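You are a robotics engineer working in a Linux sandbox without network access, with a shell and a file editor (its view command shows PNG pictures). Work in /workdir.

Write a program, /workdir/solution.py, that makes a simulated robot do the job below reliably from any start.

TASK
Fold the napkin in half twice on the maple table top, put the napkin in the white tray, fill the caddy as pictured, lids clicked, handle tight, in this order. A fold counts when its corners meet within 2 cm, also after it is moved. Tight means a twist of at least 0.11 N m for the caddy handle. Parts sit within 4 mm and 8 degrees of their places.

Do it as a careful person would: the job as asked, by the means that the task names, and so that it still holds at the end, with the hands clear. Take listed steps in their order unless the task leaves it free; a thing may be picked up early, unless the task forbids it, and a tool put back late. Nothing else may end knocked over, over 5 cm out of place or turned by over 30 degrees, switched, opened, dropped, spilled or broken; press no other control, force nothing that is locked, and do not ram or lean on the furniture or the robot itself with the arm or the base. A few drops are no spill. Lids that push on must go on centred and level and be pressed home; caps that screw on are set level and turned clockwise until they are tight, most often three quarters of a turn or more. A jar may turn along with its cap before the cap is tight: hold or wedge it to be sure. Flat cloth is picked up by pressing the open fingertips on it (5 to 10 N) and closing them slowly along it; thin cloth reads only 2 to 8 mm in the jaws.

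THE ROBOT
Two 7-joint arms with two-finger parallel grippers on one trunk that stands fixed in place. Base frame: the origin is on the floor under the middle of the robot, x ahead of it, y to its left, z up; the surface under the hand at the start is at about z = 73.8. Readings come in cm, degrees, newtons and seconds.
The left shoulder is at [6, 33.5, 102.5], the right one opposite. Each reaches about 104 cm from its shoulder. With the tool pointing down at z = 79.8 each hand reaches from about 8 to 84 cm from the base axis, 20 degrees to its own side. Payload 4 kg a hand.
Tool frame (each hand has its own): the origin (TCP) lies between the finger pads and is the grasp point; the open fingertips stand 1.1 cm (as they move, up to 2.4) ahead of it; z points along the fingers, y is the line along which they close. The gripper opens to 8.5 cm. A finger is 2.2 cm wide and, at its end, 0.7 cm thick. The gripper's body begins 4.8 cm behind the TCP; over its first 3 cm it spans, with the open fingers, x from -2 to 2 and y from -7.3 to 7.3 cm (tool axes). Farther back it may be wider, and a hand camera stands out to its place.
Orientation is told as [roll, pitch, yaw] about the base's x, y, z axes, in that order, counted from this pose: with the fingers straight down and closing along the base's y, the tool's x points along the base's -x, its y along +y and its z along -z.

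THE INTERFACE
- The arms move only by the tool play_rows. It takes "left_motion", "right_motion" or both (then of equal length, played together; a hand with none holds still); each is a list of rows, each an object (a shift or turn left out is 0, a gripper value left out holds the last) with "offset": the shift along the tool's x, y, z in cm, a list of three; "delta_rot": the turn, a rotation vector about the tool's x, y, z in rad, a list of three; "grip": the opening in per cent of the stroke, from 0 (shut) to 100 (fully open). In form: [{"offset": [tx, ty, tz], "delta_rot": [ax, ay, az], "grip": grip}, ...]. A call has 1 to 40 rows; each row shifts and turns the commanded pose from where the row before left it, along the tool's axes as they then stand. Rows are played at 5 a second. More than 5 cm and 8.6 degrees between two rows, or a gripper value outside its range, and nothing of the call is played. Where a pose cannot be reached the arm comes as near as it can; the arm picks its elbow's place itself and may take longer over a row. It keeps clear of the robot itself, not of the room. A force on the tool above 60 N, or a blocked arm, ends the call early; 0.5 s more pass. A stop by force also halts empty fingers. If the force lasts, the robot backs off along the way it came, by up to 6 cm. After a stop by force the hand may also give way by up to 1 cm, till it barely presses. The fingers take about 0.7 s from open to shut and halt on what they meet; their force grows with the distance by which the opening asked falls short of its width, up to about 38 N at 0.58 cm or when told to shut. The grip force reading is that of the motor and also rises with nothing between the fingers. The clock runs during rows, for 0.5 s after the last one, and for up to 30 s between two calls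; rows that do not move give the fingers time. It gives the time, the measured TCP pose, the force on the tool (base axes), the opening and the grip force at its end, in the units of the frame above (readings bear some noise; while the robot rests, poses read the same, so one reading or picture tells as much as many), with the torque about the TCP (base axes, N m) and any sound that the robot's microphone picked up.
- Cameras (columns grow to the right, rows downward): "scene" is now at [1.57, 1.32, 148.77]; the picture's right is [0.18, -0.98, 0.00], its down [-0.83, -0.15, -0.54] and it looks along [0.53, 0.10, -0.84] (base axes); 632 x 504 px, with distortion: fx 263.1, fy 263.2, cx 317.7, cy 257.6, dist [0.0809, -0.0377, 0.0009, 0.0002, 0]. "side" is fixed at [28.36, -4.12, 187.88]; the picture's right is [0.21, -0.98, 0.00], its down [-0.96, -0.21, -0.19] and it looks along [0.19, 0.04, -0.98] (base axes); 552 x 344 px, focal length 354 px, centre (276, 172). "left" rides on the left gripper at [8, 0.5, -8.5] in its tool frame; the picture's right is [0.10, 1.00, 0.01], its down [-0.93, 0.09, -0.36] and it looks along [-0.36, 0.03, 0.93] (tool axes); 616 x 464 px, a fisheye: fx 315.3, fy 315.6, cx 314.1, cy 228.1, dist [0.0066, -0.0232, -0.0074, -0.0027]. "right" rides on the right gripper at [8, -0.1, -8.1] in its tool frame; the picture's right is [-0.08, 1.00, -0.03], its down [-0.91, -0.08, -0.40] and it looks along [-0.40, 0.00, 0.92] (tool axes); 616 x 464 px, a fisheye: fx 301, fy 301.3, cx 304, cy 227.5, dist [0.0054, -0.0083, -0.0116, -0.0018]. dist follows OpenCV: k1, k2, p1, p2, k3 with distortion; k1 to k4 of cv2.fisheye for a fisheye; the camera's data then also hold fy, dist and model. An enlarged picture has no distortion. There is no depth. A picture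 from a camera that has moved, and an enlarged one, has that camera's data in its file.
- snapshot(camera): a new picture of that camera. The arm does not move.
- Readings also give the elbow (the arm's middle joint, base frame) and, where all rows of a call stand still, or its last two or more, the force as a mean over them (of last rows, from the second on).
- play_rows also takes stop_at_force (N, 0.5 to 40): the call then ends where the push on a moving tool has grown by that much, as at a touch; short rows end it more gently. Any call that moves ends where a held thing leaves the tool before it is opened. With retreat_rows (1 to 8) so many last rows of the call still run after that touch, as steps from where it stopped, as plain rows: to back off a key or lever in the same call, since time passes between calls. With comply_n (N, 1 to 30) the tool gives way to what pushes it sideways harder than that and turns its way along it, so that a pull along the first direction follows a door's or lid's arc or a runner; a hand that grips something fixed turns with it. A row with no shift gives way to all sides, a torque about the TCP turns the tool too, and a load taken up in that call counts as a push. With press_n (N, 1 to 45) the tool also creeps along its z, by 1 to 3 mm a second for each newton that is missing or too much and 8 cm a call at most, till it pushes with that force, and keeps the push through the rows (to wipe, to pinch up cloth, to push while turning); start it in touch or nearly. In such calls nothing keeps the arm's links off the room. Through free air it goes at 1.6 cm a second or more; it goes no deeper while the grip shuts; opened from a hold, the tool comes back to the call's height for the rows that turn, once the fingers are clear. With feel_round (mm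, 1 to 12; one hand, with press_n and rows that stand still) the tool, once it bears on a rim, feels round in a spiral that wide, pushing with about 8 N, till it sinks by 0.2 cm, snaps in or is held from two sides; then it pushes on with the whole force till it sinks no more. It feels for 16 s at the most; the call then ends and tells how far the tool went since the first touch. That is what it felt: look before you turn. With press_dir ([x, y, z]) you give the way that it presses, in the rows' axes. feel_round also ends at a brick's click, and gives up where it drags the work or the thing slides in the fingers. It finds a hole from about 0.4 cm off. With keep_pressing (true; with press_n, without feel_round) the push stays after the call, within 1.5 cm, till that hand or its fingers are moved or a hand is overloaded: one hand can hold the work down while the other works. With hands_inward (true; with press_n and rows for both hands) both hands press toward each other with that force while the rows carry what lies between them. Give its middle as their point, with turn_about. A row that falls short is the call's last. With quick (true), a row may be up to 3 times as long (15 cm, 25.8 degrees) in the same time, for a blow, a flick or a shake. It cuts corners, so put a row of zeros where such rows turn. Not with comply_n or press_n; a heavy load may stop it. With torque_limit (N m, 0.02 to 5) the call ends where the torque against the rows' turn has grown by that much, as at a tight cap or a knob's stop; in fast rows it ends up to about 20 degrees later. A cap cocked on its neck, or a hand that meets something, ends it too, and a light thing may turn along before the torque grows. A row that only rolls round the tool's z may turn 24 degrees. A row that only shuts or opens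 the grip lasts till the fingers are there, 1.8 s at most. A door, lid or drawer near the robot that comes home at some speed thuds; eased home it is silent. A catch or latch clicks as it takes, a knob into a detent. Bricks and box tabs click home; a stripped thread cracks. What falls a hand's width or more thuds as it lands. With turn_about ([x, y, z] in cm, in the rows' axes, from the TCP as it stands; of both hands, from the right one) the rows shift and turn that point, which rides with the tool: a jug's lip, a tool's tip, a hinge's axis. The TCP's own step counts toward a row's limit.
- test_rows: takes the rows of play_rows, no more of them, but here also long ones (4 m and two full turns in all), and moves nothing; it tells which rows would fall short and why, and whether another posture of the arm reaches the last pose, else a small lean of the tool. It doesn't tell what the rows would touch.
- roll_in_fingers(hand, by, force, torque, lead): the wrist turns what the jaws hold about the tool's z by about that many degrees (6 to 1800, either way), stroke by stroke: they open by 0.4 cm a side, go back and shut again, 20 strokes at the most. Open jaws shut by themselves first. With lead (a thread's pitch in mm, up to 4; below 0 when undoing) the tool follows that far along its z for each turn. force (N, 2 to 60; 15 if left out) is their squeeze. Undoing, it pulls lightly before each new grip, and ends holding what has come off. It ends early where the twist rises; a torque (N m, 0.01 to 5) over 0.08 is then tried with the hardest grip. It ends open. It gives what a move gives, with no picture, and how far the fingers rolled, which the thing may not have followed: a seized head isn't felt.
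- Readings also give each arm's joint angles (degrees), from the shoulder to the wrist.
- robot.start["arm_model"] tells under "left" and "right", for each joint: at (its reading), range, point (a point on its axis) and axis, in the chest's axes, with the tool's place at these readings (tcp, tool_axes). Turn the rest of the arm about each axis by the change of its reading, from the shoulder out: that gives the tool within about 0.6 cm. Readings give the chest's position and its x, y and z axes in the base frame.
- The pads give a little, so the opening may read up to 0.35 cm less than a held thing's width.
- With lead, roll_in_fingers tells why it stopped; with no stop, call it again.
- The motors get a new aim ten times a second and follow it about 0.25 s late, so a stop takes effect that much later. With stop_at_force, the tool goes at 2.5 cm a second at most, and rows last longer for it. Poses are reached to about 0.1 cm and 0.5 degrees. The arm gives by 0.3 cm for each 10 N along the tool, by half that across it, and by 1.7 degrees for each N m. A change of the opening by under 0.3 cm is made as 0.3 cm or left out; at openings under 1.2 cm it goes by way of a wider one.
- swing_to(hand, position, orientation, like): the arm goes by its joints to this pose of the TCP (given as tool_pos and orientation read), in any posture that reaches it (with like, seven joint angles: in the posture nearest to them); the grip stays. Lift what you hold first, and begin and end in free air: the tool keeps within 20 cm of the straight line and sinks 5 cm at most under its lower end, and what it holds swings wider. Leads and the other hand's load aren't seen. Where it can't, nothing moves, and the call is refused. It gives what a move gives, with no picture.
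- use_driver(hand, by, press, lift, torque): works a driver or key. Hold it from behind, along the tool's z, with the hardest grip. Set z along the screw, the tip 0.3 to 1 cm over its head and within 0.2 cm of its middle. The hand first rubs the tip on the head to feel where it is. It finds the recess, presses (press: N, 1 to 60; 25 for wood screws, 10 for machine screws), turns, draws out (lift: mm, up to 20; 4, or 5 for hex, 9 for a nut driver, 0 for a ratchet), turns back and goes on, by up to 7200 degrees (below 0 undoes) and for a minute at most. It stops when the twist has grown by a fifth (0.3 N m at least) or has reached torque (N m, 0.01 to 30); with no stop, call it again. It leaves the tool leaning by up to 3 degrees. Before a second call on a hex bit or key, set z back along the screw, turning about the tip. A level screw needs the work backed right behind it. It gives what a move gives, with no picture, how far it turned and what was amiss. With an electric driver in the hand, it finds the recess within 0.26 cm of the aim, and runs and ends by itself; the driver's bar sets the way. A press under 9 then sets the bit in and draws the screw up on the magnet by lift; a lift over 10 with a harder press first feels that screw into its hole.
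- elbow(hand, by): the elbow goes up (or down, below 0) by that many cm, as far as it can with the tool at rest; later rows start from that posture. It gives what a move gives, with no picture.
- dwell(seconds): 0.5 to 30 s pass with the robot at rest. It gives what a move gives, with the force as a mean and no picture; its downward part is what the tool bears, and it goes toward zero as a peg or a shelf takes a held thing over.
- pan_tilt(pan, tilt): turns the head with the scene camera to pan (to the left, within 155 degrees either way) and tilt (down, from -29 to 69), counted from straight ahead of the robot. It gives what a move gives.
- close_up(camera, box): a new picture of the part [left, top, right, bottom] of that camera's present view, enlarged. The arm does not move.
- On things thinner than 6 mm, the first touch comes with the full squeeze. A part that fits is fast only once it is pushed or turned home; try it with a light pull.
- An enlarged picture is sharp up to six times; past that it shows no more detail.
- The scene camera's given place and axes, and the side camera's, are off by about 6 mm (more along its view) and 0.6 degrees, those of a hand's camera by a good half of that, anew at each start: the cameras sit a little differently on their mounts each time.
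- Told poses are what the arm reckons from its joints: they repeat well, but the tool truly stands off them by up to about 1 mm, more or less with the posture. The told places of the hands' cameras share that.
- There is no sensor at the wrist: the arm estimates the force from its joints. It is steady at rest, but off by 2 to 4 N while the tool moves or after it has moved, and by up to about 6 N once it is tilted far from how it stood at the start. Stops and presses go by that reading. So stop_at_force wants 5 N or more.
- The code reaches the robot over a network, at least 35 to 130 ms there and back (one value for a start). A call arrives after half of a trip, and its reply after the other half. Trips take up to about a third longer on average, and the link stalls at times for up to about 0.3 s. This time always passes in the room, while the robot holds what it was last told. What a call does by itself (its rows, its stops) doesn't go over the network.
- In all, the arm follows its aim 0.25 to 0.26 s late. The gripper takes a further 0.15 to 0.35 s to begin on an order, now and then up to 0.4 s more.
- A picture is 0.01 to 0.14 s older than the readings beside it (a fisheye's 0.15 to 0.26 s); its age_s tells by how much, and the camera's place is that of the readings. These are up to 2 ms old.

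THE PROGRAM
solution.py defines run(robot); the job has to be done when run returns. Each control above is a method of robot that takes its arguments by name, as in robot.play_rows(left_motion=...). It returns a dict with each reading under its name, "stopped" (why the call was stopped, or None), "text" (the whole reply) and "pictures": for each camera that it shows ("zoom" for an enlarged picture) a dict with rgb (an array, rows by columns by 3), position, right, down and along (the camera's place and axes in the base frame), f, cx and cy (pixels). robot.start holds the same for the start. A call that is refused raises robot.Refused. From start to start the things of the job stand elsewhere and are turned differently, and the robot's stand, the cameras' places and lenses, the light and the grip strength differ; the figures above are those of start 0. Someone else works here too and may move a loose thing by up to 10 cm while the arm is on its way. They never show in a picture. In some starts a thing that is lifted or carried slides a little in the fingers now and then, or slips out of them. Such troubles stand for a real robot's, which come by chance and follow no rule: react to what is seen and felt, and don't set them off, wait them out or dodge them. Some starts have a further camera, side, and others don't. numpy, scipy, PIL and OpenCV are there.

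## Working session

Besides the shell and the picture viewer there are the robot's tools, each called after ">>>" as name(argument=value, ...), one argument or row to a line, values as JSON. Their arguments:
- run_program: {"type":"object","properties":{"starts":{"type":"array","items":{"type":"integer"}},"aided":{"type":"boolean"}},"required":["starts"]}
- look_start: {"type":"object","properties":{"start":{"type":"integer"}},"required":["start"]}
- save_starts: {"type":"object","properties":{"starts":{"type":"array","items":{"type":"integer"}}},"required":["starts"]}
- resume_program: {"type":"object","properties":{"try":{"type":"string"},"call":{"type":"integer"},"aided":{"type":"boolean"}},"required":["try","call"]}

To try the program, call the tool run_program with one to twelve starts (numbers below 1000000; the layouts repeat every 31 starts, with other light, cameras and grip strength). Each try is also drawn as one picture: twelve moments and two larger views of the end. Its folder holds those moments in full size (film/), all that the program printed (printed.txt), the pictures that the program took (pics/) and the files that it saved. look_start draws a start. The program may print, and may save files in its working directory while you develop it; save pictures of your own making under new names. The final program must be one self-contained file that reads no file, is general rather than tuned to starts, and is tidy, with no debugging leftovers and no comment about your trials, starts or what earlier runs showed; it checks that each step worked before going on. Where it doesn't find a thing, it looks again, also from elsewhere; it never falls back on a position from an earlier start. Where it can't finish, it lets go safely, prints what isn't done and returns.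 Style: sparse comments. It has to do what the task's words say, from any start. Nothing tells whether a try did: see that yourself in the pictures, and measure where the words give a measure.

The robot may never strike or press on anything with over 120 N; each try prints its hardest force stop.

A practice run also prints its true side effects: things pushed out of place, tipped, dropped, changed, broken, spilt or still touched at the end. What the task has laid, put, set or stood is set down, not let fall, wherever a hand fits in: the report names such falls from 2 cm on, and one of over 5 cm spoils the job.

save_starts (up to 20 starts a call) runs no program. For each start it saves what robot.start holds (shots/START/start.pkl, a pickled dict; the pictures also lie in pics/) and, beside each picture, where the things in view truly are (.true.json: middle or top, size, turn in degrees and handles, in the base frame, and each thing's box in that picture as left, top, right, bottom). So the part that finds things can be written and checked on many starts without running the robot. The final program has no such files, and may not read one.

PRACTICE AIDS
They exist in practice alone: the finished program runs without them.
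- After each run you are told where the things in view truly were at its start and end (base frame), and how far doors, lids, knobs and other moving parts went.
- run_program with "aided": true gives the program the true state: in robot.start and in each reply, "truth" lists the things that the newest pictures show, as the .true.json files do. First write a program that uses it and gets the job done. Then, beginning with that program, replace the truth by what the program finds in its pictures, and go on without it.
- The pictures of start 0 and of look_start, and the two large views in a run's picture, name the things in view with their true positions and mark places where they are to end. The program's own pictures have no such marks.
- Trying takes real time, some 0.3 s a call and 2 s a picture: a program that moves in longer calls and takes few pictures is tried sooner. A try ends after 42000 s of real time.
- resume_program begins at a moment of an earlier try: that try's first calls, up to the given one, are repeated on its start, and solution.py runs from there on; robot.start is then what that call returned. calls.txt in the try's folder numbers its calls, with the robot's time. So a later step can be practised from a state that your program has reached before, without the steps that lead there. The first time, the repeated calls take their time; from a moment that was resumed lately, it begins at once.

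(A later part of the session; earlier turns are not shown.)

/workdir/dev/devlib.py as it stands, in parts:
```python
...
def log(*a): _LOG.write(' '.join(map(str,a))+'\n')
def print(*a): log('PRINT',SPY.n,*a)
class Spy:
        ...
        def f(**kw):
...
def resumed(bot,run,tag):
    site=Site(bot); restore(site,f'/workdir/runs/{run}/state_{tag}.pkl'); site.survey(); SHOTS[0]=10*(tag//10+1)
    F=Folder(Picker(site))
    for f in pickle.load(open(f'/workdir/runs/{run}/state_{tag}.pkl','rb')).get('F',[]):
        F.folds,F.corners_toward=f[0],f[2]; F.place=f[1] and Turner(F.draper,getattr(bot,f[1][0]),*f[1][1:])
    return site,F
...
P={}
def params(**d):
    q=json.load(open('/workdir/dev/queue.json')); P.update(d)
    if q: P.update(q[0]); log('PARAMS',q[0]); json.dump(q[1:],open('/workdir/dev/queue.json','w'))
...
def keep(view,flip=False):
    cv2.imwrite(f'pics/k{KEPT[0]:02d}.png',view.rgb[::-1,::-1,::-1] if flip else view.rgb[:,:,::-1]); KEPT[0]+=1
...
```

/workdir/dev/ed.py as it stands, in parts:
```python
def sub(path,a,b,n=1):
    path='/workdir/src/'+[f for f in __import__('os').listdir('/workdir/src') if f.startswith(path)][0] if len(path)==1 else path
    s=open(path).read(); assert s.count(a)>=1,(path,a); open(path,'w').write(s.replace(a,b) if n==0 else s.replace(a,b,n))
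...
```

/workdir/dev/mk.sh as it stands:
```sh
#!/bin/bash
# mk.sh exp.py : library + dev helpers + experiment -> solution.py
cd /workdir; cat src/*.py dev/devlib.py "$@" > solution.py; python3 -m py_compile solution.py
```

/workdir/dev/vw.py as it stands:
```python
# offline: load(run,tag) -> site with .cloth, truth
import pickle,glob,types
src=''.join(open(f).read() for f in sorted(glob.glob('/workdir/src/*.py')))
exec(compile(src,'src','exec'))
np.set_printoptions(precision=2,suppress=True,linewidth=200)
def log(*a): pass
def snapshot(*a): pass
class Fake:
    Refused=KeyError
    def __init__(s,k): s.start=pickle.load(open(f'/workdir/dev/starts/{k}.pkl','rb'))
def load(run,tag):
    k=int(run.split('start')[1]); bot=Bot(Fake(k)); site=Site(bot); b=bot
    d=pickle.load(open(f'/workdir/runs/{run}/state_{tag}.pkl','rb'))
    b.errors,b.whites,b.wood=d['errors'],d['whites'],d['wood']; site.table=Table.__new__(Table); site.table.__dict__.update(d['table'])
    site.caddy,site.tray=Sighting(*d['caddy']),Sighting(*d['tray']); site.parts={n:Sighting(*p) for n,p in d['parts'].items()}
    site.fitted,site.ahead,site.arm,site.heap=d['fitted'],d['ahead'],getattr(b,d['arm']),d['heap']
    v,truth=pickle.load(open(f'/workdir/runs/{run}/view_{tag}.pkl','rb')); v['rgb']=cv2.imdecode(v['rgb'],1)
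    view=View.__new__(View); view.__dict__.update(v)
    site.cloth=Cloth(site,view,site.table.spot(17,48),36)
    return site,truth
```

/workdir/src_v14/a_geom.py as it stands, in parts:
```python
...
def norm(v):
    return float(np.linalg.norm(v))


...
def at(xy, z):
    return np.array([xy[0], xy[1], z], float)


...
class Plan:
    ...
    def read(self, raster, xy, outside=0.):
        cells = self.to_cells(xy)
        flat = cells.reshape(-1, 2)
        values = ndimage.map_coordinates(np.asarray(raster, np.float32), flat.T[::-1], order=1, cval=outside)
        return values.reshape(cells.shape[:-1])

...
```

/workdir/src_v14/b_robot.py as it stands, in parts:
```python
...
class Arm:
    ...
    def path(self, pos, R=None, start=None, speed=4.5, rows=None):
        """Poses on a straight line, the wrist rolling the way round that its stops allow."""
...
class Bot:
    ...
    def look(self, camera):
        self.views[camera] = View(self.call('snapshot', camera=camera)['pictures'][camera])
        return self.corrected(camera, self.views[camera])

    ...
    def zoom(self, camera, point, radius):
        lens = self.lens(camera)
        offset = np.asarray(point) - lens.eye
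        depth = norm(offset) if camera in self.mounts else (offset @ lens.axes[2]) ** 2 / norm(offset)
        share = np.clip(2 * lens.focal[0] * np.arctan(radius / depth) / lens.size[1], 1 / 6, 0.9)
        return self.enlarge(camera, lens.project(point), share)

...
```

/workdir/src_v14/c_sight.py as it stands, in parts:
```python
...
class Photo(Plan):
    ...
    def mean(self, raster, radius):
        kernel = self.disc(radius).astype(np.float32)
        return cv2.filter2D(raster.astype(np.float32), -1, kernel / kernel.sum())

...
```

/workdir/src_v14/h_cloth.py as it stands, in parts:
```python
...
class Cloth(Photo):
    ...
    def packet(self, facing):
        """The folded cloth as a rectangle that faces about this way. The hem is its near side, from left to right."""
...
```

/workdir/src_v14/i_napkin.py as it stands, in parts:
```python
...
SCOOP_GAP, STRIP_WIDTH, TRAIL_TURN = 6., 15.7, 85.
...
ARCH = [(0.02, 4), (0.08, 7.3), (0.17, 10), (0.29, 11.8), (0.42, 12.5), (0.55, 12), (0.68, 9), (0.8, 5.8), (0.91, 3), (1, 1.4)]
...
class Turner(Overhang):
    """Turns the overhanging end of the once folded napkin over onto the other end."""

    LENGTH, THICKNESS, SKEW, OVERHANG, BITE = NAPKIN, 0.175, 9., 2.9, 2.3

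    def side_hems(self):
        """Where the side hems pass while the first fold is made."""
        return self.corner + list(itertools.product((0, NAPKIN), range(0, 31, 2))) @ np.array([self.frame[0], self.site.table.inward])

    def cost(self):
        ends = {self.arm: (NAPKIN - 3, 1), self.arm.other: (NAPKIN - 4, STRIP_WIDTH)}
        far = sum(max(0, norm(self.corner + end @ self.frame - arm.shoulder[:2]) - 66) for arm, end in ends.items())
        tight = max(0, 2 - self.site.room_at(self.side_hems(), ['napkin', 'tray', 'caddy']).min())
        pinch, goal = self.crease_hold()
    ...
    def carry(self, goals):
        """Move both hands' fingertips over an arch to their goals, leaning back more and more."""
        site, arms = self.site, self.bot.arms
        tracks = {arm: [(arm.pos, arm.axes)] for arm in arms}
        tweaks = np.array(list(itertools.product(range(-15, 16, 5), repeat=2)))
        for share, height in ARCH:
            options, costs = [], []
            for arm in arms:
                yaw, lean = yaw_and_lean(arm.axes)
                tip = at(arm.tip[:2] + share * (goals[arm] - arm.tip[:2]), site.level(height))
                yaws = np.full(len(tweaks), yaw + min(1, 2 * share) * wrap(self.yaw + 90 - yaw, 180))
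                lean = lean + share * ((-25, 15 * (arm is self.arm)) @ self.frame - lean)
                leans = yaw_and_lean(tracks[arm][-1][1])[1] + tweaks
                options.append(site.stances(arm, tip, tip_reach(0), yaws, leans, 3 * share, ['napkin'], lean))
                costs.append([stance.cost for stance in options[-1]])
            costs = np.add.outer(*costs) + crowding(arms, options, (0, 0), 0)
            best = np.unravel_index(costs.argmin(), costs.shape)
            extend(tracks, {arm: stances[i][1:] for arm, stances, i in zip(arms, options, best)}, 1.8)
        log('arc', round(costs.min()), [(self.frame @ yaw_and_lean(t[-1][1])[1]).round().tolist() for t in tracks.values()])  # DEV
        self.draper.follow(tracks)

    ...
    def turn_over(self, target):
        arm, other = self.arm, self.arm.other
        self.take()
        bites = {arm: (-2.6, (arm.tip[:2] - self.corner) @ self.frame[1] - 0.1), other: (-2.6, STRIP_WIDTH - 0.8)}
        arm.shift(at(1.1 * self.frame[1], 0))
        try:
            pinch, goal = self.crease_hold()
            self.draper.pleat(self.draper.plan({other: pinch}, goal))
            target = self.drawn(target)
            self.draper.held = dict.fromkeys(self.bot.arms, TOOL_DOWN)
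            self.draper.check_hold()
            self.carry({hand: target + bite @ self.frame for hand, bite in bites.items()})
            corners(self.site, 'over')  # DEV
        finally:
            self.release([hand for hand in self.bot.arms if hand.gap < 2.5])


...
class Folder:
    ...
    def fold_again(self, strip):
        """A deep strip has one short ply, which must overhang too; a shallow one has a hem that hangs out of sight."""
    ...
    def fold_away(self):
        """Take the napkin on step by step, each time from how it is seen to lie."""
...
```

```bash
cd /workdir && cat dev/pm.py; ls runs/126_start0/pics | grep zoom | tr '\n' ' ' | cut -c1-2000; grep -n "press_n\b" runs/126_start0/calls.txt | head -3; sed -n '395,400p' runs/126_start0/calls.txt | cut -c1-200
```

```text
# pm.py run from to [cols]: montage of the program's pictures
import cv2,glob,numpy as np,sys
run,a,b=sys.argv[1],int(sys.argv[2]),int(sys.argv[3]); c=int(sys.argv[4]) if len(sys.argv)>4 else 3; pat=sys.argv[5] if len(sys.argv)>5 else ''
fs=[f for f in sorted(glob.glob(f'/workdir/runs/{run}/pics/*_*{pat}*png')) if a<=int(f.split('/')[-1].split('_')[0])<=b]
w=1260//c
ims=[cv2.resize(cv2.imread(f),(w,w*4//5),interpolation=cv2.INTER_AREA) for f in fs]
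for f,i in zip(fs,ims): cv2.putText(i,f.split('/')[-1],(5,15),0,0.5,(0,0,255),1)
while len(ims)%c: ims.append(ims[0]*0)
cv2.imwrite('/workdir/pics/m.png',np.vstack([np.hstack(ims[i:i+c]) for i in range(0,len(ims),c)]))
005_zoom.json 005_zoom.png 006_zoom.json 006_zoom.png 007_zoom.json 007_zoom.png 008_zoom.json 008_zoom.png 009_zoom.json 009_zoom.png 010_zoom.json 010_zoom.png 011_zoom.json 011_zoom.png 012_zoom.json 012_zoom.png 081_zoom.json 081_zoom.png 084_zoom.json 084_zoom.png 086_zoom.json 086_zoom.png 105_zoom.json 105_zoom.png 129_zoom.json 129_zoom.png 152_zoom.json 152_zoom.png 160_zoom.json 160_zoom.png 161_zoom.json 161_zoom.png 162_zoom.json 162_zoom.png 163_zoom.json 163_zoom.png 164_zoom.json 164_zoom.png 165_zoom.json 165_zoom.png 166_zoom.json 166_zoom.png 167_zoom.json 167_zoom.png 176_zoom.json 176_zoom.png 178_zoom.json 178_zoom.png 181_zoom.json 181_zoom.png 196_zoom.json 196_zoom.png 218_zoom.json 218_zoom.png 226_zoom.json 226_zoom.png 227_zoom.json 227_zoom.png 228_zoom.json 228_zoom.png 229_zoom.json 229_zoom.png 230_zoom.json 230_zoom.png 231_zoom.json 231_zoom.png 232_zoom.json 232_zoom.png 233_zoom.json 233_zoom.png 242_zoom.json 242_zoom.png 244_zoom.json 244_zoom.png 259_zoom.json 259_zoom.png 281_zoom.json 281_zoom.png 288_zoom.json 288_zoom.png 289_zoom.json 289_zoom.png 290_zoom.json 290_zoom.png 291_zoom.json 291_zoom.png 292_zoom.json 292_zoom.png 293_zoom.json 293_zoom.png 294_zoom.json 294_zoom.png 295_zoom.json 295_zoom.png 314_zoom.json 314_zoom.png 321_zoom.json 321_zoom.png 322_zoom.json 322_zoom.png 323_zoom.json 323_zoom.png 324_zoom.json 324_zoom.png 325_zoom.json 325_zoom.png 326_zoom.json 326_zoom.png 327_zoom.json 327_zoom.png 328_zoom.json 328_zoom.png 343_zoom.json 343_zoom.png 350_zoom.json 350_zoom.png 351_zoom.json 351_zoom.png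 352_zoom.json 352_zoom.png 353_zoom.json 353_zoom.png 354_zoom.json 354_zoom.png 355_zoom.json 355_zoom.png 356_zoom.json 356_zoom.png 357_zoom.json 357_zoom.png 374_zoom.json 374_zoom.png 379_zoom.json 379_zoom.png 390_zoom.json 390_zoom.png 391_zoom.json 391_zoom.png 392_zoom.json 392_zoom.png 398_zoom.json 398_zoom.png 399_zoom.json 399_zoom.png 400_zoom.json 400_zoom.png 406_zoom.json 406_zoom.png 40
395 911.6 s elbow
396 915.2 s play_rows
397 916.8 s play_rows
398 919.8 s play_rows
399 923.1 s play_rows
400 925.8 s play_rows
```

```bash
cd /workdir && python3 dev/pm.py 126_start0 391 470 5 zoom
```

```text
(no output)
```

View /workdir/pics/m.png

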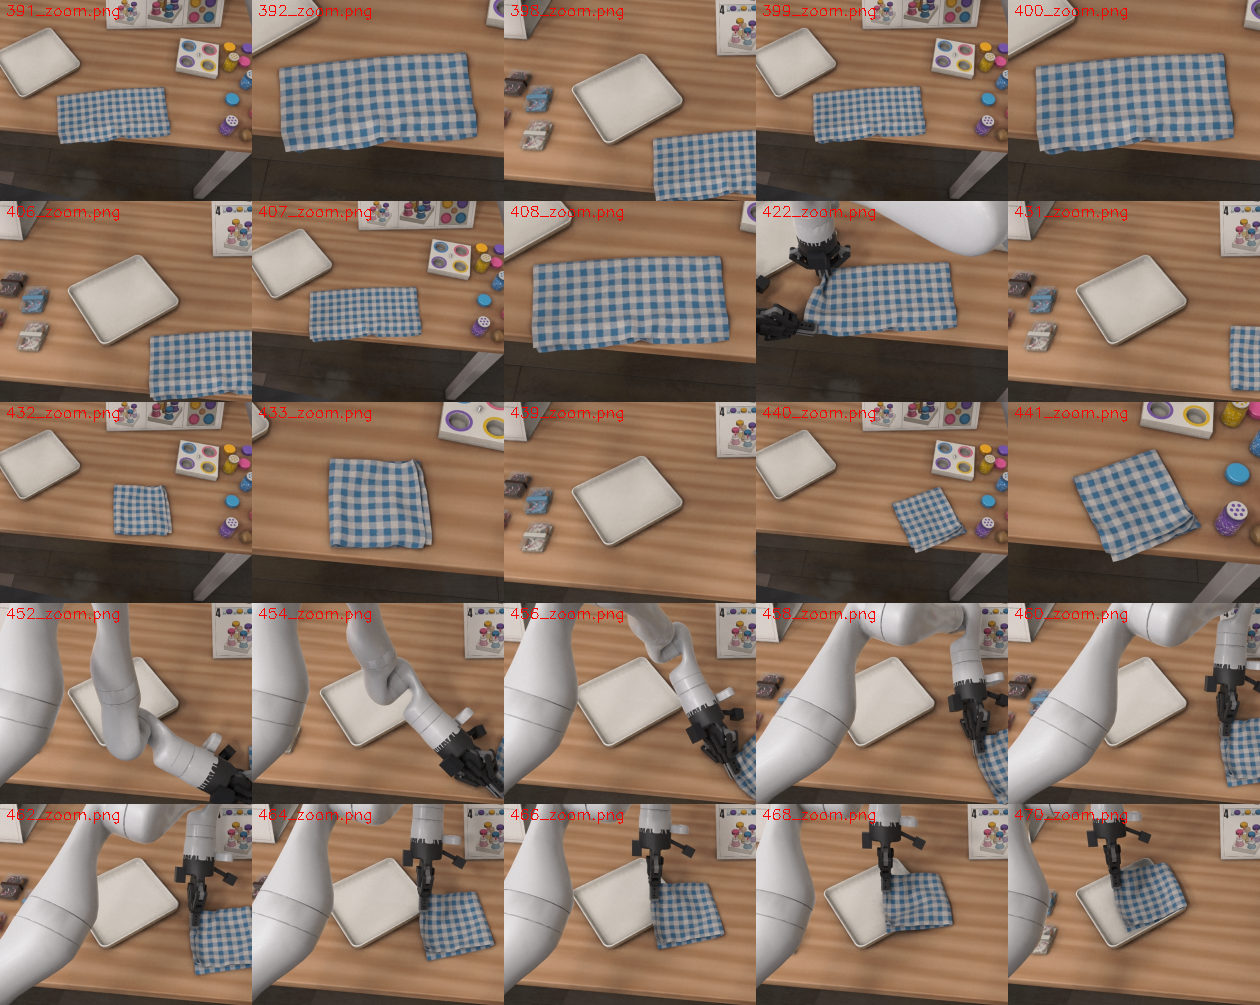

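```bash
cd /workdir && cat dev/zc.py dev/z2.py; ls runs/*/corner_*.pkl | sed 's/runs\///; s/corner_//; s/.pkl//' | tr '\n' ' '
```

```text
# zc.py run:tag:corner ... : zoom on a true corner
import sys
exec(open('dev/vw.py').read())
ims=[]
for a in sys.argv[1:]:
    run,t,k=a.split(':'); site,tr=load(run,int(t)); v=site.cloth.view; c=np.array(tr['own_corners']); p=v.project(c[int(k)])
    r=5*v.focal[0]/norm(c[int(k)]-v.eye); M=np.array([[150/r,0,150-p[0]*150/r],[0,150/r,150-p[1]*150/r]])
    im=cv2.warpAffine(v.rgb,M,(300,300),flags=cv2.INTER_CUBIC)
    for q in v.project(c): cv2.circle(im,tuple((M@[*q,1]).astype(int).tolist()),2,(255,0,0),-1)
    ims.append(im); print(a,site.table.local(c).round(1).tolist(),(c[:,2]-site.table.z).round(1),[(site.table.local(q.xy).round(1).tolist(),round(q.score,2)) for q in site.cloth.corners])
while len(ims)%5 and len(ims)>5: ims.append(ims[0]*0)
cv2.imwrite('pics/m.png',np.vstack([np.hstack(ims[i:i+5]) for i in range(0,len(ims),5)])[:,:,::-1])
# z2.py r run:tag ... : views centred on the cloth
import sys
exec(open('dev/vw.py').read())
ims=[]; r=sys.argv[1]
for a in sys.argv[2:]:
    run,tag=a.split(':'); site,tr=load(run,int(tag)); v=site.cloth.view; tb=site.table
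    p=at(site.cloth.spots.mean(0),tb.z); c=v.project(p); k=norm(v.project(p+at(tb.leftward,0))-c)*float(r)
    M=np.array([[190/k,0,190-c[0]*190/k],[0,190/k,165-c[1]*190/k]]); im=cv2.warpAffine(v.rgb,M,(380,330),flags=cv2.INTER_CUBIC)
    for i,q in enumerate(tr['own_corners'] if tr else []):
        x=(M@np.r_[v.project(q),1]).astype(int); cv2.circle(im,tuple(x.tolist()),2,(255,0,0),-1)
    ims.append(im); print(a,[(tb.local(q.xy).round(1).tolist(),round(q.score,2)) for q in site.cloth.corners])
while len(ims)%4 and len(ims)>4: ims.append(ims[0]*0)
cv2.imwrite('pics/m.png',np.vstack([np.hstack(ims[i:i+4]) for i in range(0,len(ims),4)])[:,:,::-1])
115_start10/12 115_start10/13 115_start10/14 115_start10/15 115_start14/13 115_start14/14 115_start14/15 115_start5/21 115_start8/14 115_start8/15 115_start8/16 116_start0/14 116_start0/15 116_start0/16 116_start0/17 116_start26/14 116_start26/15 116_start26/16 116_start29/19 116_start7/12 116_start7/13 116_start7/14 120_start15/10 120_start15/11 120_start15/12 120_start15/13 120_start16/15 120_start16/16 120_start16/17 120_start2/13 120_start2/14 120_start2/15 120_start4/16 120_start4/17 120_start4/18 120_start6/13 120_start6/14 120_start6/15 120_start9/11 120_start9/12 120_start9/13 121_start6/20 121_start6/21 122_start11/13 122_start11/14 122_start11/15 122_start11/16 122_start11/17 122_start11/18 122_start11/19 122_start11/20 122_start11/21 122_start11/22 122_start20/24 122_start20/25 122_start20/26 122_start24/16 122_start24/17 122_start24/18 122_start28/18 122_start28/19 122_start28/20 
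```

```bash
cd /workdir && python3 dev/z2.py 12 115_start10:12 115_start14:13 115_start8:14 116_start0:14 116_start26:14 116_start7:12 120_start15:10 120_start16:15 120_start2:13 120_start4:16 120_start6:13 120_start9:11 122_start11:13 122_start20:24 122_start24:16 122_start28:18 | cut -c1-100
```

```text
115_start10:12 [([18.0, 44.8], 0.87), ([1.2, 43.3], 0.81)]
115_start14:13 [([16.9, 48.4], 0.82)]
115_start8:14 [([1.4, 37.3], 0.88), ([17.8, 36.7], 0.86), ([2.4, 53.3], 0.73)]
116_start0:14 [([18.3, 47.9], 0.84)]
116_start26:14 [([16.8, 39.0], 0.9), ([3.1, 20.3], 0.71)]
116_start7:12 [([17.7, 56.2], 0.87)]
120_start15:10 [([17.7, 50.1], 0.85), ([0.9, 51.5], 0.74)]
120_start16:15 [([1.0, 54.1], 0.83), ([17.3, 55.7], 0.76)]
120_start2:13 [([18.5, 50.7], 0.79)]
120_start4:16 [([2.4, 58.9], 0.89)]
120_start6:13 [([17.1, 45.4], 0.87), ([1.1, 43.4], 0.79)]
120_start9:11 [([18.0, 44.9], 0.91)]
122_start11:13 [([18.9, 43.3], 0.77)]
122_start20:24 [([17.9, 39.3], 0.88), ([1.4, 38.1], 0.76)]
122_start24:16 [([3.3, 25.0], 0.91)]
122_start28:18 [([3.1, 67.7], 0.89), ([17.8, 49.8], 0.7)]
```

View /workdir/pics/m.png

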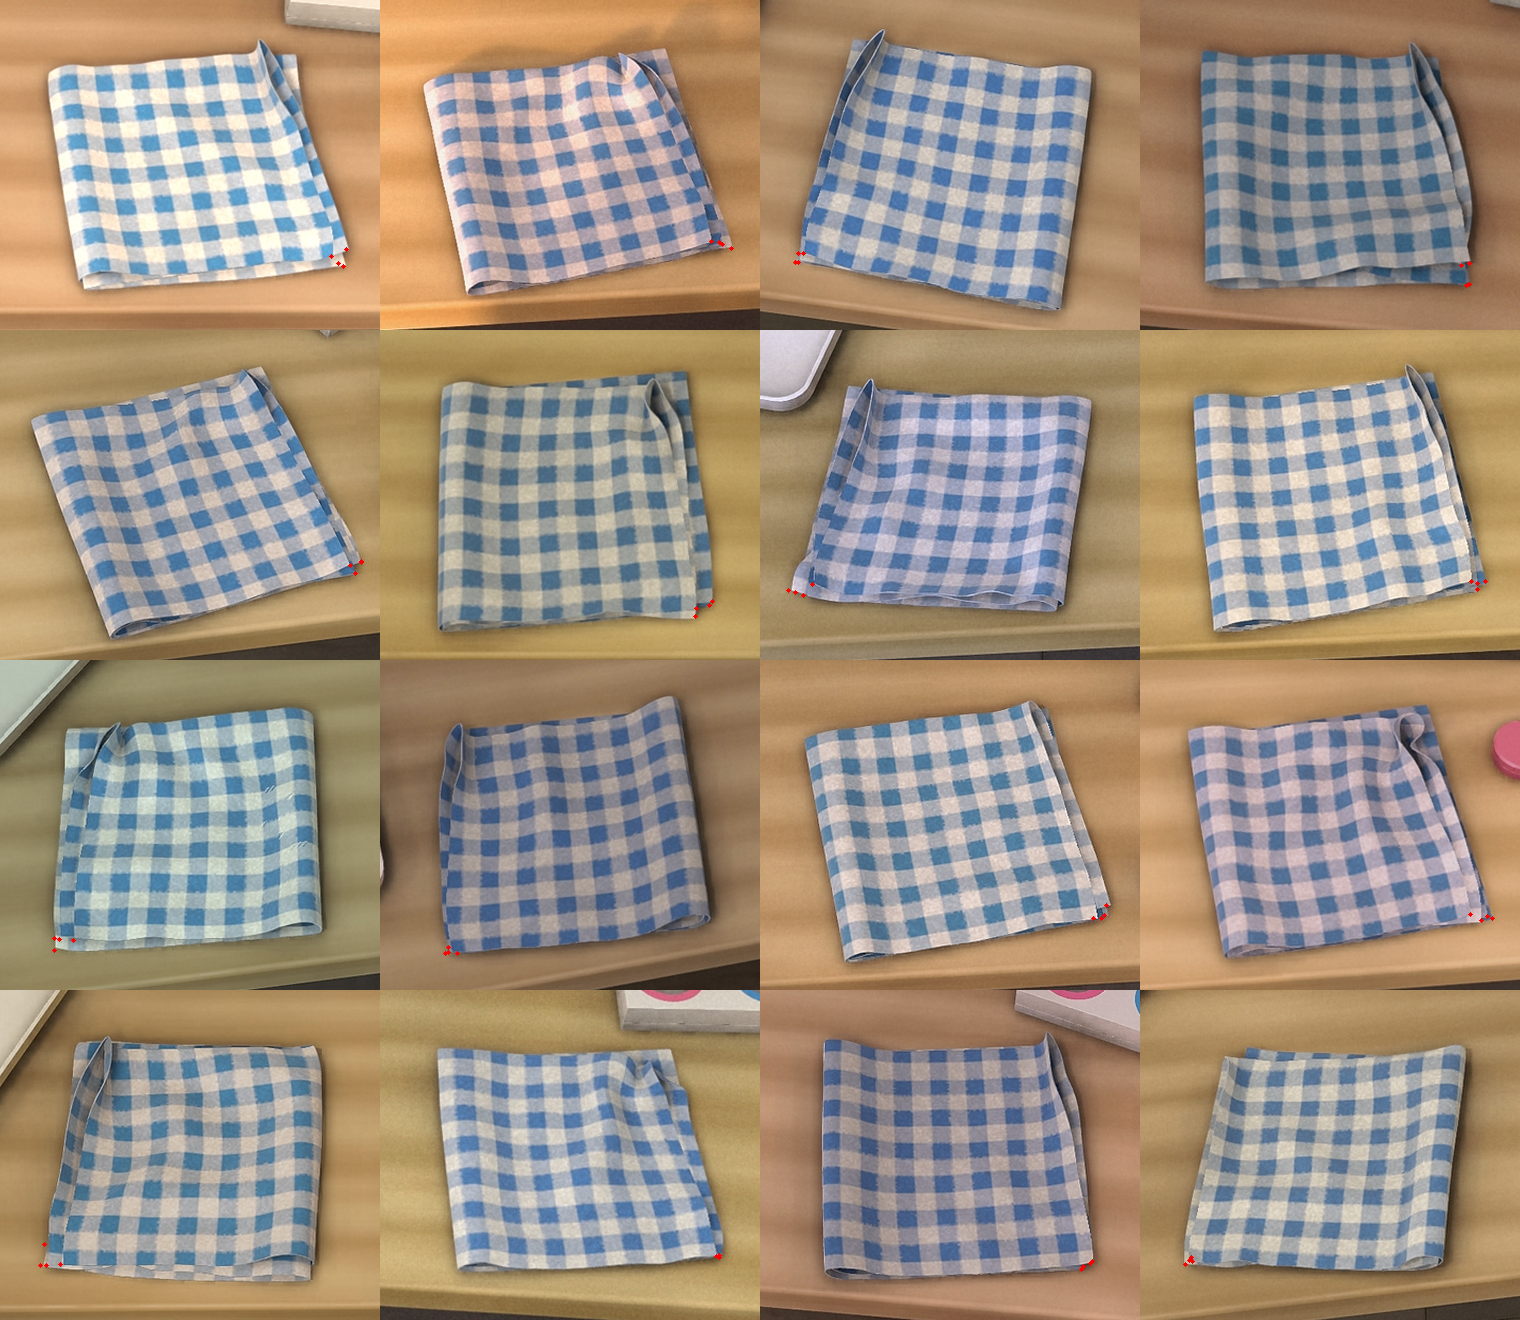

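```bash
cd /workdir; cat dev/t8.py; cat dev/ed.py; cat dev/k.py
```

```text
# takes from a resumed moment
TAGS={21:('122_start21',11),27:('122_start27',16),28:('122_start28',14),20:('122_start20',20),11:('122_start11',14)}
@guarded
def run(bot):
    params(n=1,over=0,out=1.8)
    site,F=resumed(bot,*TAGS[SPY.k]); F.look()
    RUB[:]=P['rub']; Turner.OVERHANG+=P['over']; Tower.OVERHANG+=P['over']; F.place=None
    old=Overhang.take; count=[0]
    def take(self):
        self.THICKNESS=9; count[0]+=1
        if count[0]==P['n']: self.release=lambda arms:0
        old(self)
    Overhang.take=take
    for _ in range(12):
        try: (F.fold_again if F.folds==1 else F.into_tray)(site.cloth.packet(site.table.yaw))
        except Trouble as t: pass
        if count[0]>=P['n']: break
        F.look()
def sub(path,a,b,n=1):
    path='/workdir/src/'+[f for f in __import__('os').listdir('/workdir/src') if f.startswith(path)][0] if len(path)==1 else path
    s=open(path).read(); assert s.count(a)>=1,(path,a); open(path,'w').write(s.replace(a,b) if n==0 else s.replace(a,b,n))
def swap(path,first,after,new):
    """replace from `first` up to (not including) `after`"""
    path='/workdir/src/'+[f for f in __import__('os').listdir('/workdir/src') if f.startswith(path)][0] if len(path)==1 else path
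    s=open(path).read(); i=s.index(first); j=s.index(after,i) if after else len(s); open(path,'w').write(s[:i]+new+s[j:])
# k.py cols width : mosaic of the kept pictures of the last run
import sys,glob,cv2,numpy as np,os
c,w=int(sys.argv[1]),int(sys.argv[2]); run=sys.argv[3] if len(sys.argv)>3 else sorted(os.listdir('runs'))[-1]
ims=[cv2.imread(f) for f in sorted(glob.glob(f'runs/{run}/pics/k*.png'))]; ims=[cv2.resize(i,(w,int(w*.8)),interpolation=cv2.INTER_AREA) for i in ims]
while len(ims)%c: ims.append(ims[0]*0)
cv2.imwrite('pics/m.png',np.vstack([np.hstack(ims[i:i+c]) for i in range(0,len(ims),c)]))
```

```bash
cd /workdir && cat > /tmp/e.py <<'E'
exec(open('dev/ed.py').read())
sub('i',"((-25, 15 * (arm is self.arm)) @ self.frame - lean)","((-self.LEAN, 15 * (arm is self.arm)) @ self.frame - lean)")
sub('i',"bites = {arm: (-2.6, (arm.tip[:2] - self.corner) @ self.frame[1] - 0.1), other: (-2.6, STRIP_WIDTH - 0.8)}","bites = {arm: (-self.SHORT[0], (arm.tip[:2] - self.corner) @ self.frame[1] - 0.1), other: (-self.SHORT[1], STRIP_WIDTH - 0.8)}")
sub('i',"NAPKIN, 0.175, 9., 2.9, 2.3\n","NAPKIN, 0.175, 9., 2.9, 2.3\n    LEAN, SHORT = 50., (2.2, 1.6)\n")
E
python3 /tmp/e.py; cat > dev/t9.py <<'E'
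# second fold from a resumed moment
TAGS={21:('122_start21',11),27:('122_start27',16),28:('122_start28',14),20:('122_start20',20)}
@guarded
def run(bot):
    params(lean=Turner.LEAN,short=Turner.SHORT,h=ARCH[-1][1],tow=0,cap=260)
    site,F=resumed(bot,*TAGS[SPY.k]); F.look()
    Turner.LEAN,Turner.SHORT=P['lean'],P['short']; ARCH[-1]=(1,P['h'])
    rel=Turner.release
    def release(self,arms):
        keep(bot.zoom('scene',(bot.left.tip+bot.right.tip)/2,16)); rel(self,arms)
    Turner.release=release
    for _ in range(5):
        try: F.fold_again(site.cloth.packet(site.table.yaw))
        except Trouble as t: log('TROUBLE',t)
        F.look()
        if F.folds==2: break
    keep(bot.zoom('scene',at(site.cloth.spots.mean(0),site.table.z),11))
    if P['tow']:
        F.fold_away(); keep(bot.zoom('scene',at(site.tray.xy,site.table.z),15))
E
cat > dev/r9.sh <<'E'
#!/bin/bash
# r9.sh from_run : fold-2 offsets and mosaics
cd /workdir; python3 dev/f2.py $1; for d in $(ls runs | awk -F_ -v n=$1 '$1+0>=n'); do grep -h "PARAMS\|^arc\|TROUBLE\|Error\|PRINT\|tray moved" runs/$d/log.txt | cut -c1-120 | tr '\n' '|'; echo; done
python3 - $1 ${2:-4} <<'P'
import sys,glob,cv2,numpy as np
c=int(sys.argv[2]); w=1500//c
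ims=[cv2.resize(cv2.imread(f),(w,int(w*.8)),interpolation=cv2.INTER_AREA) for f in sorted(glob.glob('runs/*/pics/k*.png')) if int(f[5:8])>=int(sys.argv[1])]
while len(ims)%c: ims.append(ims[0]*0)
cv2.imwrite('pics/m.png',np.vstack([np.hstack(ims[i:i+c]) for i in range(0,len(ims),c)]))
P
E
chmod +x dev/r9.sh; dev/mk.sh dev/t9.py
```

```text
(no output)
```

>>> resume_program(
  try="122_start21",
  call=183,
  aided=true,
)

```text
start 21: the program ran to its end; ended at 441 s after 43 calls; force stops 0; side effects: none; picture: runs/127_start21/film.png
truly, at the start (base frame, cm): napkin middle [56.8, 9.1, 75.7], its own corners [[45.9, 16.4, 73.9], [49.0, 11.6, 73.6], [71.5, 1.7, 73.6], [52.4, 9.0, 77.3]], 25% lying open; maple table top top [61.8, 46.8, 73.6], turned -84.0 degrees; tray top [57.6, 36.7, 74.0], turned -88.0 degrees; sprinkle caddy middle [62.1, -15.8, 75.4], turned -87.0 degrees; pink sprinkle shaker middle [40.7, -21.1, 76.6], turned -1.0 degrees; blue sprinkle shaker middle [38.2, -14.4, 76.6], turned -179.0 degrees; yellow sprinkle shaker middle [50.5, -33.7, 76.6], turned -119.0 degrees; purple sprinkle shaker middle [80.8, -25.0, 76.6], turned -166.0 degrees; pink shaker lid middle [40.4, -28.8, 74.3], turned 113.0 degrees; blue shaker lid middle [46.1, 1.0, 74.3], turned -96.0 degrees; yellow shaker lid middle [50.4, -18.7, 74.3], turned 154.0 degrees; purple shaker lid middle [45.1, -8.1, 74.3], turned -51.0 degrees; caddy handle middle [67.1, -30.2, 75.0], turned -148.0 degrees; white tray middle [57.6, 36.7, 74.6], turned -88.0 degrees
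truly, at the end (base frame, cm): napkin middle [41.8, 8.6, 73.9], its own corners [[33.1, 15.5, 74.0], [34.9, 15.6, 74.0], [33.4, 14.6, 73.6], [32.8, 14.3, 73.7]], 26% lying open; maple table top top [61.8, 46.8, 73.6], turned -84.0 degrees; tray top [57.6, 36.7, 74.0], turned -88.0 degrees; sprinkle caddy middle [62.1, -15.8, 75.4], turned -87.0 degrees; pink sprinkle shaker middle [61.6, -26.4, 76.6], turned 62.0 degrees; blue sprinkle shaker middle [44.2, -33.2, 76.6], turned 127.0 degrees; yellow sprinkle shaker middle [50.5, -33.7, 76.6], turned -119.0 degrees; purple sprinkle shaker middle [80.8, -25.0, 76.6], turned -166.0 degrees; pink shaker lid middle [40.4, -28.8, 74.3], turned 113.0 degrees; blue shaker lid middle [48.5, -26.7, 74.3], turned -80.0 degrees; yellow shaker lid middle [74.2, -23.2, 74.3], turned 129.0 degrees; purple shaker lid middle [56.8, -29.9, 74.3], turned -76.0 degrees; caddy handle middle [67.1, -30.2, 75.0], turned -148.0 degrees; white pack middle [39.6, 59.7, 74.6], turned -73.0 degrees; pink pack middle [38.0, 65.4, 74.6], turned -82.0 degrees; blue pack middle [50.9, 54.9, 74.6], turned -114.0 degrees
```

>>> resume_program(
  try="122_start28",
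  call=224,
  aided=true,
)

```text
start 28: the program ran to its end; ended at 536 s after 43 calls; force stops 0; side effects: none; picture: runs/128_start28/film.png
truly, at the start (base frame, cm): napkin middle [72.0, -1.1, 76.0], its own corners [[66.5, 11.5, 76.7], [64.9, 3.0, 74.3], [83.9, -9.4, 74.0], [70.1, 1.6, 76.9]], 21% lying open; maple table top top [79.0, 38.5, 74.0], turned -89.0 degrees; tray top [79.4, 33.3, 74.4], turned -127.0 degrees; sprinkle caddy middle [76.1, -24.5, 75.8], turned -72.0 degrees; pink sprinkle shaker middle [54.3, -26.3, 77.0], turned 100.0 degrees; blue sprinkle shaker middle [59.7, -40.0, 77.0], turned 6.0 degrees; yellow sprinkle shaker middle [76.8, -36.1, 77.0], turned -54.0 degrees; purple sprinkle shaker middle [50.5, -3.3, 77.0], turned 57.0 degrees; pink shaker lid middle [52.3, -34.6, 74.7], turned 34.0 degrees; blue shaker lid middle [58.5, -29.7, 74.7], turned 179.0 degrees; yellow shaker lid middle [49.2, -19.2, 74.7], turned -92.0 degrees; purple shaker lid middle [53.6, 1.2, 74.7], turned -11.0 degrees; caddy handle middle [72.1, -38.3, 75.4], turned 138.0 degrees
truly, at the end (base frame, cm): napkin middle [54.9, 14.6, 74.3], its own corners [[47.9, 22.0, 74.0], [47.7, 21.9, 74.1], [47.0, 22.6, 74.0], [47.0, 22.1, 75.0]], 27% lying open; maple table top top [79.0, 38.5, 74.0], turned -89.0 degrees; tray top [79.4, 33.3, 74.4], turned -127.0 degrees; sprinkle caddy middle [76.1, -24.5, 75.8], turned -72.0 degrees; pink sprinkle shaker middle [54.3, -26.3, 77.0], turned 100.0 degrees; blue sprinkle shaker middle [59.7, -40.0, 77.0], turned 6.0 degrees; yellow sprinkle shaker middle [76.8, -36.1, 77.0], turned -54.0 degrees; purple sprinkle shaker middle [63.1, -23.4, 77.0], turned 39.0 degrees; pink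 shaker lid middle [52.3, -34.6, 74.7], turned 34.0 degrees; blue shaker lid middle [58.5, -29.7, 74.7], turned 179.0 degrees; yellow shaker lid middle [53.4, -40.7, 74.7], turned -130.0 degrees; purple shaker lid middle [63.3, -34.4, 74.7], turned -29.0 degrees; caddy handle middle [72.1, -38.3, 75.4], turned 138.0 degrees; white pack middle [50.2, 49.2, 75.0], turned -139.0 degrees; pink pack middle [56.7, 58.9, 75.0], turned -87.0 degrees; pink pretzel box left front ear middle [53.8, 72.8, 74.1], turned to -0.0 degrees (shut 90.0, open 0.0)
truly, parts that move: pink pretzel box left front ear turns from 90 (shut) to 0 (open) degrees: -0 at the start, -0 to -0 on the way, -0 at the end
```

```bash
cd /workdir; dev/r9.sh 127
```

```text
127/21  0.8 over -0.3,-0.5 -0.8,-1.0 -0.6, 1.1 | after -0.3,-0.7  1.0,-0.3  1.1, 1.4 | 2.6
128/28  1.0 over  0.1, 0.2 -2.2,-1.3 -2.0,-1.1 | after  0.1, 0.2  0.2,-0.7  0.7,-0.8 | 1.4
arc 14 [[-50.0, -1.0], [-38.0, 27.0]]|
arc 25 [[-51.0, 2.0], [-18.0, 27.0]]|
```

View /workdir/pics/m.png

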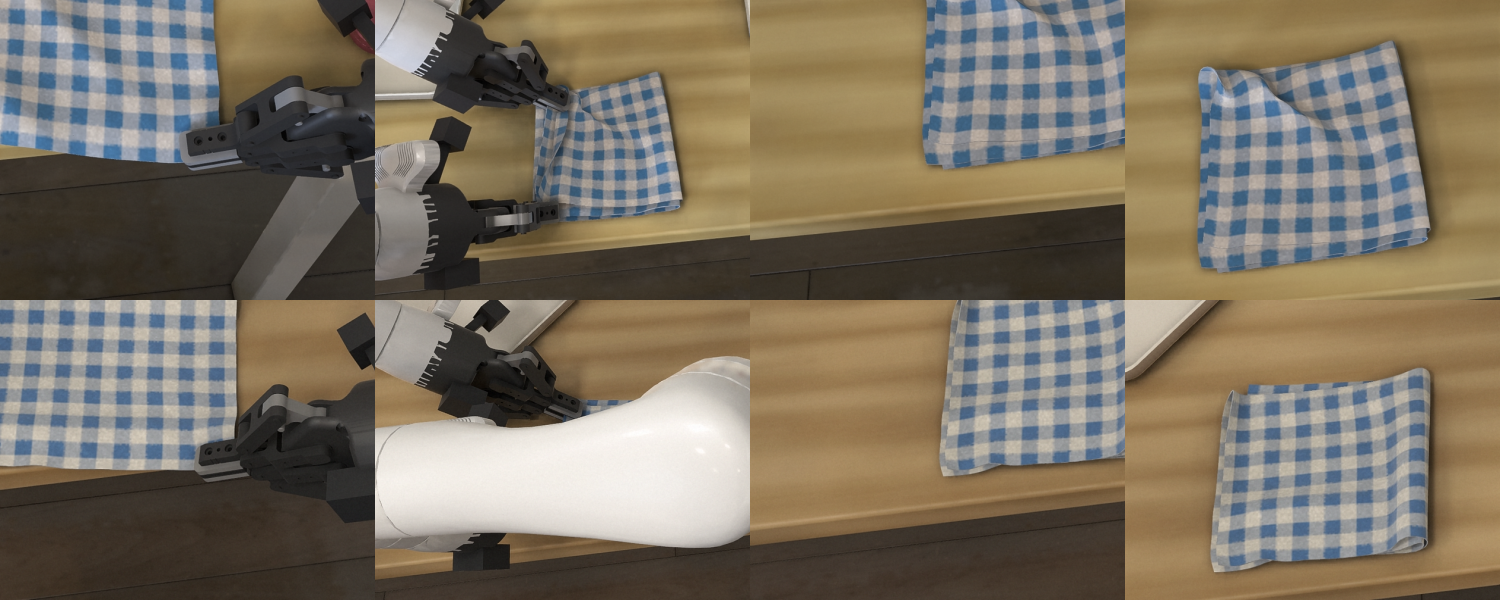

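```bash
cd /workdir && cat > dev/f1.py <<'E'
# offsets of the held (top) corners against the lower ones after fold 1: (inward, leftward) at the left and right end
import glob,re,sys,os,numpy as np
np.set_printoptions(precision=1,suppress=True,linewidth=200,sign=' ')
C=lambda l:np.array([[float(v) for v in m] for m in re.findall(r'(-?[\d.]+),(-?[\d.]+),(-?[\d.]+)',l)][-4:])
for d in sorted(glob.glob('runs/*_start*'),key=lambda d:int(d[5:].split('_')[0])):
    n=int(d.split('/')[1].split('_')[0])
    if n<int(sys.argv[1]) or not os.path.exists(d+'/log.txt'): continue
    L=[l for l in open(d+'/log.txt').read().split('\n') if not l.startswith('  #')]
    for i,l in enumerate(L):
        if not l.startswith('  opened'): continue
        last=lambda p:next((x for x in L[i::-1] if x.startswith(p)),'')
        half,down,op=C(last('  half')),C(last('  down')),C(l)
        nap=next((x for x in L[i:] if x.startswith('NAP ')),''); post=C(nap); pk=next((x for x in L[i:] if x.startswith('packet')),'')
        top=half[:,0]>10; left=half[:,1]>half[:,1].mean()
        if len(post)<4 or (top&left).sum()!=1: print(d,'bad',nap); continue
        k=lambda t,lf:np.flatnonzero((top==t)&(left==lf))[0]
        u=(post[k(0,1)]-post[k(0,0)])[:2]; u/=np.linalg.norm(u); v=np.array([u[1],-u[0]])
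        def unroll(p): return np.array([min(p[0],-0.4)+p[2]+0.3 if p[2]<-0.8 and p[0]>-1.5 else -0.4-np.hypot(p[0]+.4,p[2]) if p[0]<-0.4 else p[0],p[1]])
        off=[unroll(post[k(1,e)])-unroll(post[k(0,e)]) for e in (1,0)]
        print((d[5:].replace('_start','/')+':'+nap.split()[1]).ljust(10),re.sub(r' side.*|lengths|span|[\[\]]','',last('lengths')).ljust(18),'g',*last('  half').split()[-4:-2],'| low z',half[[k(0,1),k(0,0)],2],op[[k(0,1),k(0,0)],2],'top',op[[k(1,1),k(1,0)],2],'| in',np.array(off)@v,'left',np.array(off)@u,'|',pk.split(']]')[-1][:30])
E
python3 dev/f1.py 114
```

```text
114/14:10   26.29 26.66  30.7 g 0.2 0.2 | low z [-2.4 -2.9] [-2.9 -3. ] top [-3.  -3.2] | in [-0.4 -0.3] left [-0.   0.1] |  [ 32.06  16.96 546.03   0.8 ]
114/10:10   25.79 26.1   31.0 g 0.2 0.2 | low z [-2.7 -2.9] [-2.9 -3. ] top [-3.1 -3.9] | in [-0.2 -0.9] left [ 0.2 -0.3] |  [ 32.2   17.12 551.36   0.83]
114/3:10    26.29 26.49  31.4 g 0.2 0.2 | low z [-3.1 -2.9] [-3.2 -3.3] top [-3.1 -3.3] | in [ 0.  -0.1] left [-0.1 -0. ] |  [ 32.05  16.31 523.89   0.91]
115/10:9    26.08 26.25  31.5 g 0.2 0.16 | low z [-2.7 -3.1] [-3.1 -3.1] top [-3.4 -3.3] | in [-0.2 -0.1] left [-0.2 -0.2] |  [ 32.12  17.05 545.69   0.83]
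115/14:10   25.79 26.51  31.5 g 0.2 0.24 | low z [-2.9 -3.2] [-4.6 -4.5] top [-4.1 -4.4] | in [ 0.3  0.1] left [-0.   0.6] |  [ 32.09  16.54 534.53   0.82]
115/5:15    26.16 26.77  31.3 g 0.2 0.2 | low z [-2.3 -3.1] [-4.6 -3.6] top [-3.8 -3.7] | in [ 0.8 -0. ] left [ 0.   0.4] |  [ 32.01  16.33 526.41   0.9 ]
115/8:10    26.64 26.89  31.2 g 0.17 0.2 | low z [-3.2 -2.6] [-3.4 -4.5] top [-3.4 -4.1] | in [ 0.1  0.3] left [-0.3 -0.4] |  [ 32.    16.28 523.98   0.91]
116/0:11    26.42 26.43  30.8 g 0.2 0.2 | low z [-2.5 -3. ] [-3.3 -3.2] top [-3.  -3.3] | in [ 0.3 -0.1] left [-1.2  0.7] |  [ 31.94  16.39 527.76   0.56]
116/7:10    26.35 26.27  31.3 g 0.2 0.2 | low z [-3.2 -2.9] [-3.2 -3.7] top [-3.4 -3.2] | in [-0.2  0.5] left [-0.6 -0.3] |  [ 32.6   16.51 540.63   0.89]
116/26:9    26.28 26.15  30.9 g 0.2 0.2 | low z [-3.1 -2.9] [-3.2 -4.2] top [-3.3 -4.3] | in [-0.3  0. ] left [ 0.1  0.1] |  [ 32.02  16.41 529.58   0.91]
116/29:15   26.98 26.52  31.6 g 0.2 0.2 | low z [-3.2 -2.8] [-3.4 -4.7] top [-4.1 -3.7] | in [-0.3  1. ] left [-1.3 -0.7] |  [ 32.49  16.42 529.81   0.88]
runs/120_start11 bad NAP 23 call 359 0.22
120/13:21   25.84 26.33  31.0 g 0.17 0.2 | low z [-2.7 -2.8] [-3.2 -2.9] top [-3.1 -3.4] | in [-0.1 -0.5] left [-0.9  1. ] |  [ 31.76  16.29 522.74   0.49]
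120/4:10    26.08 26.57  31.2 g 0.2 0.2 | low z [-3.1 -3.1] [-4.7 -4.7] top [-4.2 -4.5] | in [ 0.7  0.2] left [ 0.5  0.3] |  [ 32.17  16.31 524.74   0.9 ]
120/2:9     26.04 26.31  31.1 g 0.19 0.19 | low z [-2.  -2.9] [-3.6 -3.2] top [-2.8 -3.2] | in [ 0.8 -0.1] left [ 0.   0.2] |  [ 32.03  16.48 532.87   0.56]
120/6:10    26.2 26.1  31.4   g 0.19 0.19 | low z [-2.8 -2.9] [-4.6 -3.1] top [-3.6 -3.3] | in [ 0.7 -0.1] left [ 0.4  0.3] |  [ 32.1   16.71 534.38   0.89]
120/16:11   26.41 26.36  31.1 g 0.21 0.21 | low z [-3.3 -3. ] [-4.7 -4.7] top [-4.5 -4.4] | in [ 0.3  0.4] left [-0.5 -0.6] |  [ 32.04  16.34 524.2    0.89]
120/9:9     26.6  25.73  31.3 g 0.2 0.2 | low z [-3.2 -2.7] [-3.2 -3.9] top [-3.1 -3.6] | in [-0.2  0.2] left [-0.1  0.3] |  [ 32.07  16.45 530.37   0.9 ]
120/15:7    26.02 25.92  30.9 g 0.21 0.21 | low z [-2.7 -2.8] [-2.9 -3.1] top [-2.5 -3.2] | in [ 0.  -0.3] left [ 0.4  0.4] |  [ 32.01  17.06 551.27   0.83]
122/11:10   26.52 26.45  31.3 g 0.21 0.21 | low z [-3.1 -3.1] [-3.2 -3.3] top [-4.2 -3.5] | in [-1.2 -0.3] left [ 0.2  0.2] |  [ 32.12  17.07 545.15   0.87]
122/28:13   26.2  26.12  31.4 g 0.19 0.19 | low z [-3.2 -2.9] [-3.7 -3.2] top [-4.  -3.3] | in [-0.3 -0.3] left [ 0.1 -0.2] |  [ 32.3   16.87 550.04   0.86]
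122/20:18   25.99 26.34  31.7 g 0.23 0.17 | low z [-3.1 -2.9] [-4.7 -4.3] top [-4.3 -4.5] | in [ 0.3 -0.3] left [ 0.2  0.3] |  [ 31.76  16.47 518.65   0.77]
122/24:12   26.42 26.38  31.8 g 0.2 0.15 | low z [-2.9 -3.1] [-4.8 -4.7] top [-4.5 -4.5] | in [ 0.5  0.1] left [-0.4  0.1] |  [ 31.93  16.34 523.37   0.89]
122/21:10   26.99 26.69  31.5 g 0.16 0.2 | low z [-2.9 -3. ] [-3.2 -3.3] top [-3.7 -4.6] | in [-0.5 -1.4] left [-0.1  0.4] |  [ 31.73  17.03 543.1    0.85]
122/27:15   26.6  26.33  31.1 g 0.19 0.19 | low z [-3.1 -2.3] [-3.3 -3.9] top [-3.6 -3.9] | in [-0.3 -0.1] left [-0.5 -0.3] |  [ 31.68  16.38 521.19   0.8 ]
```

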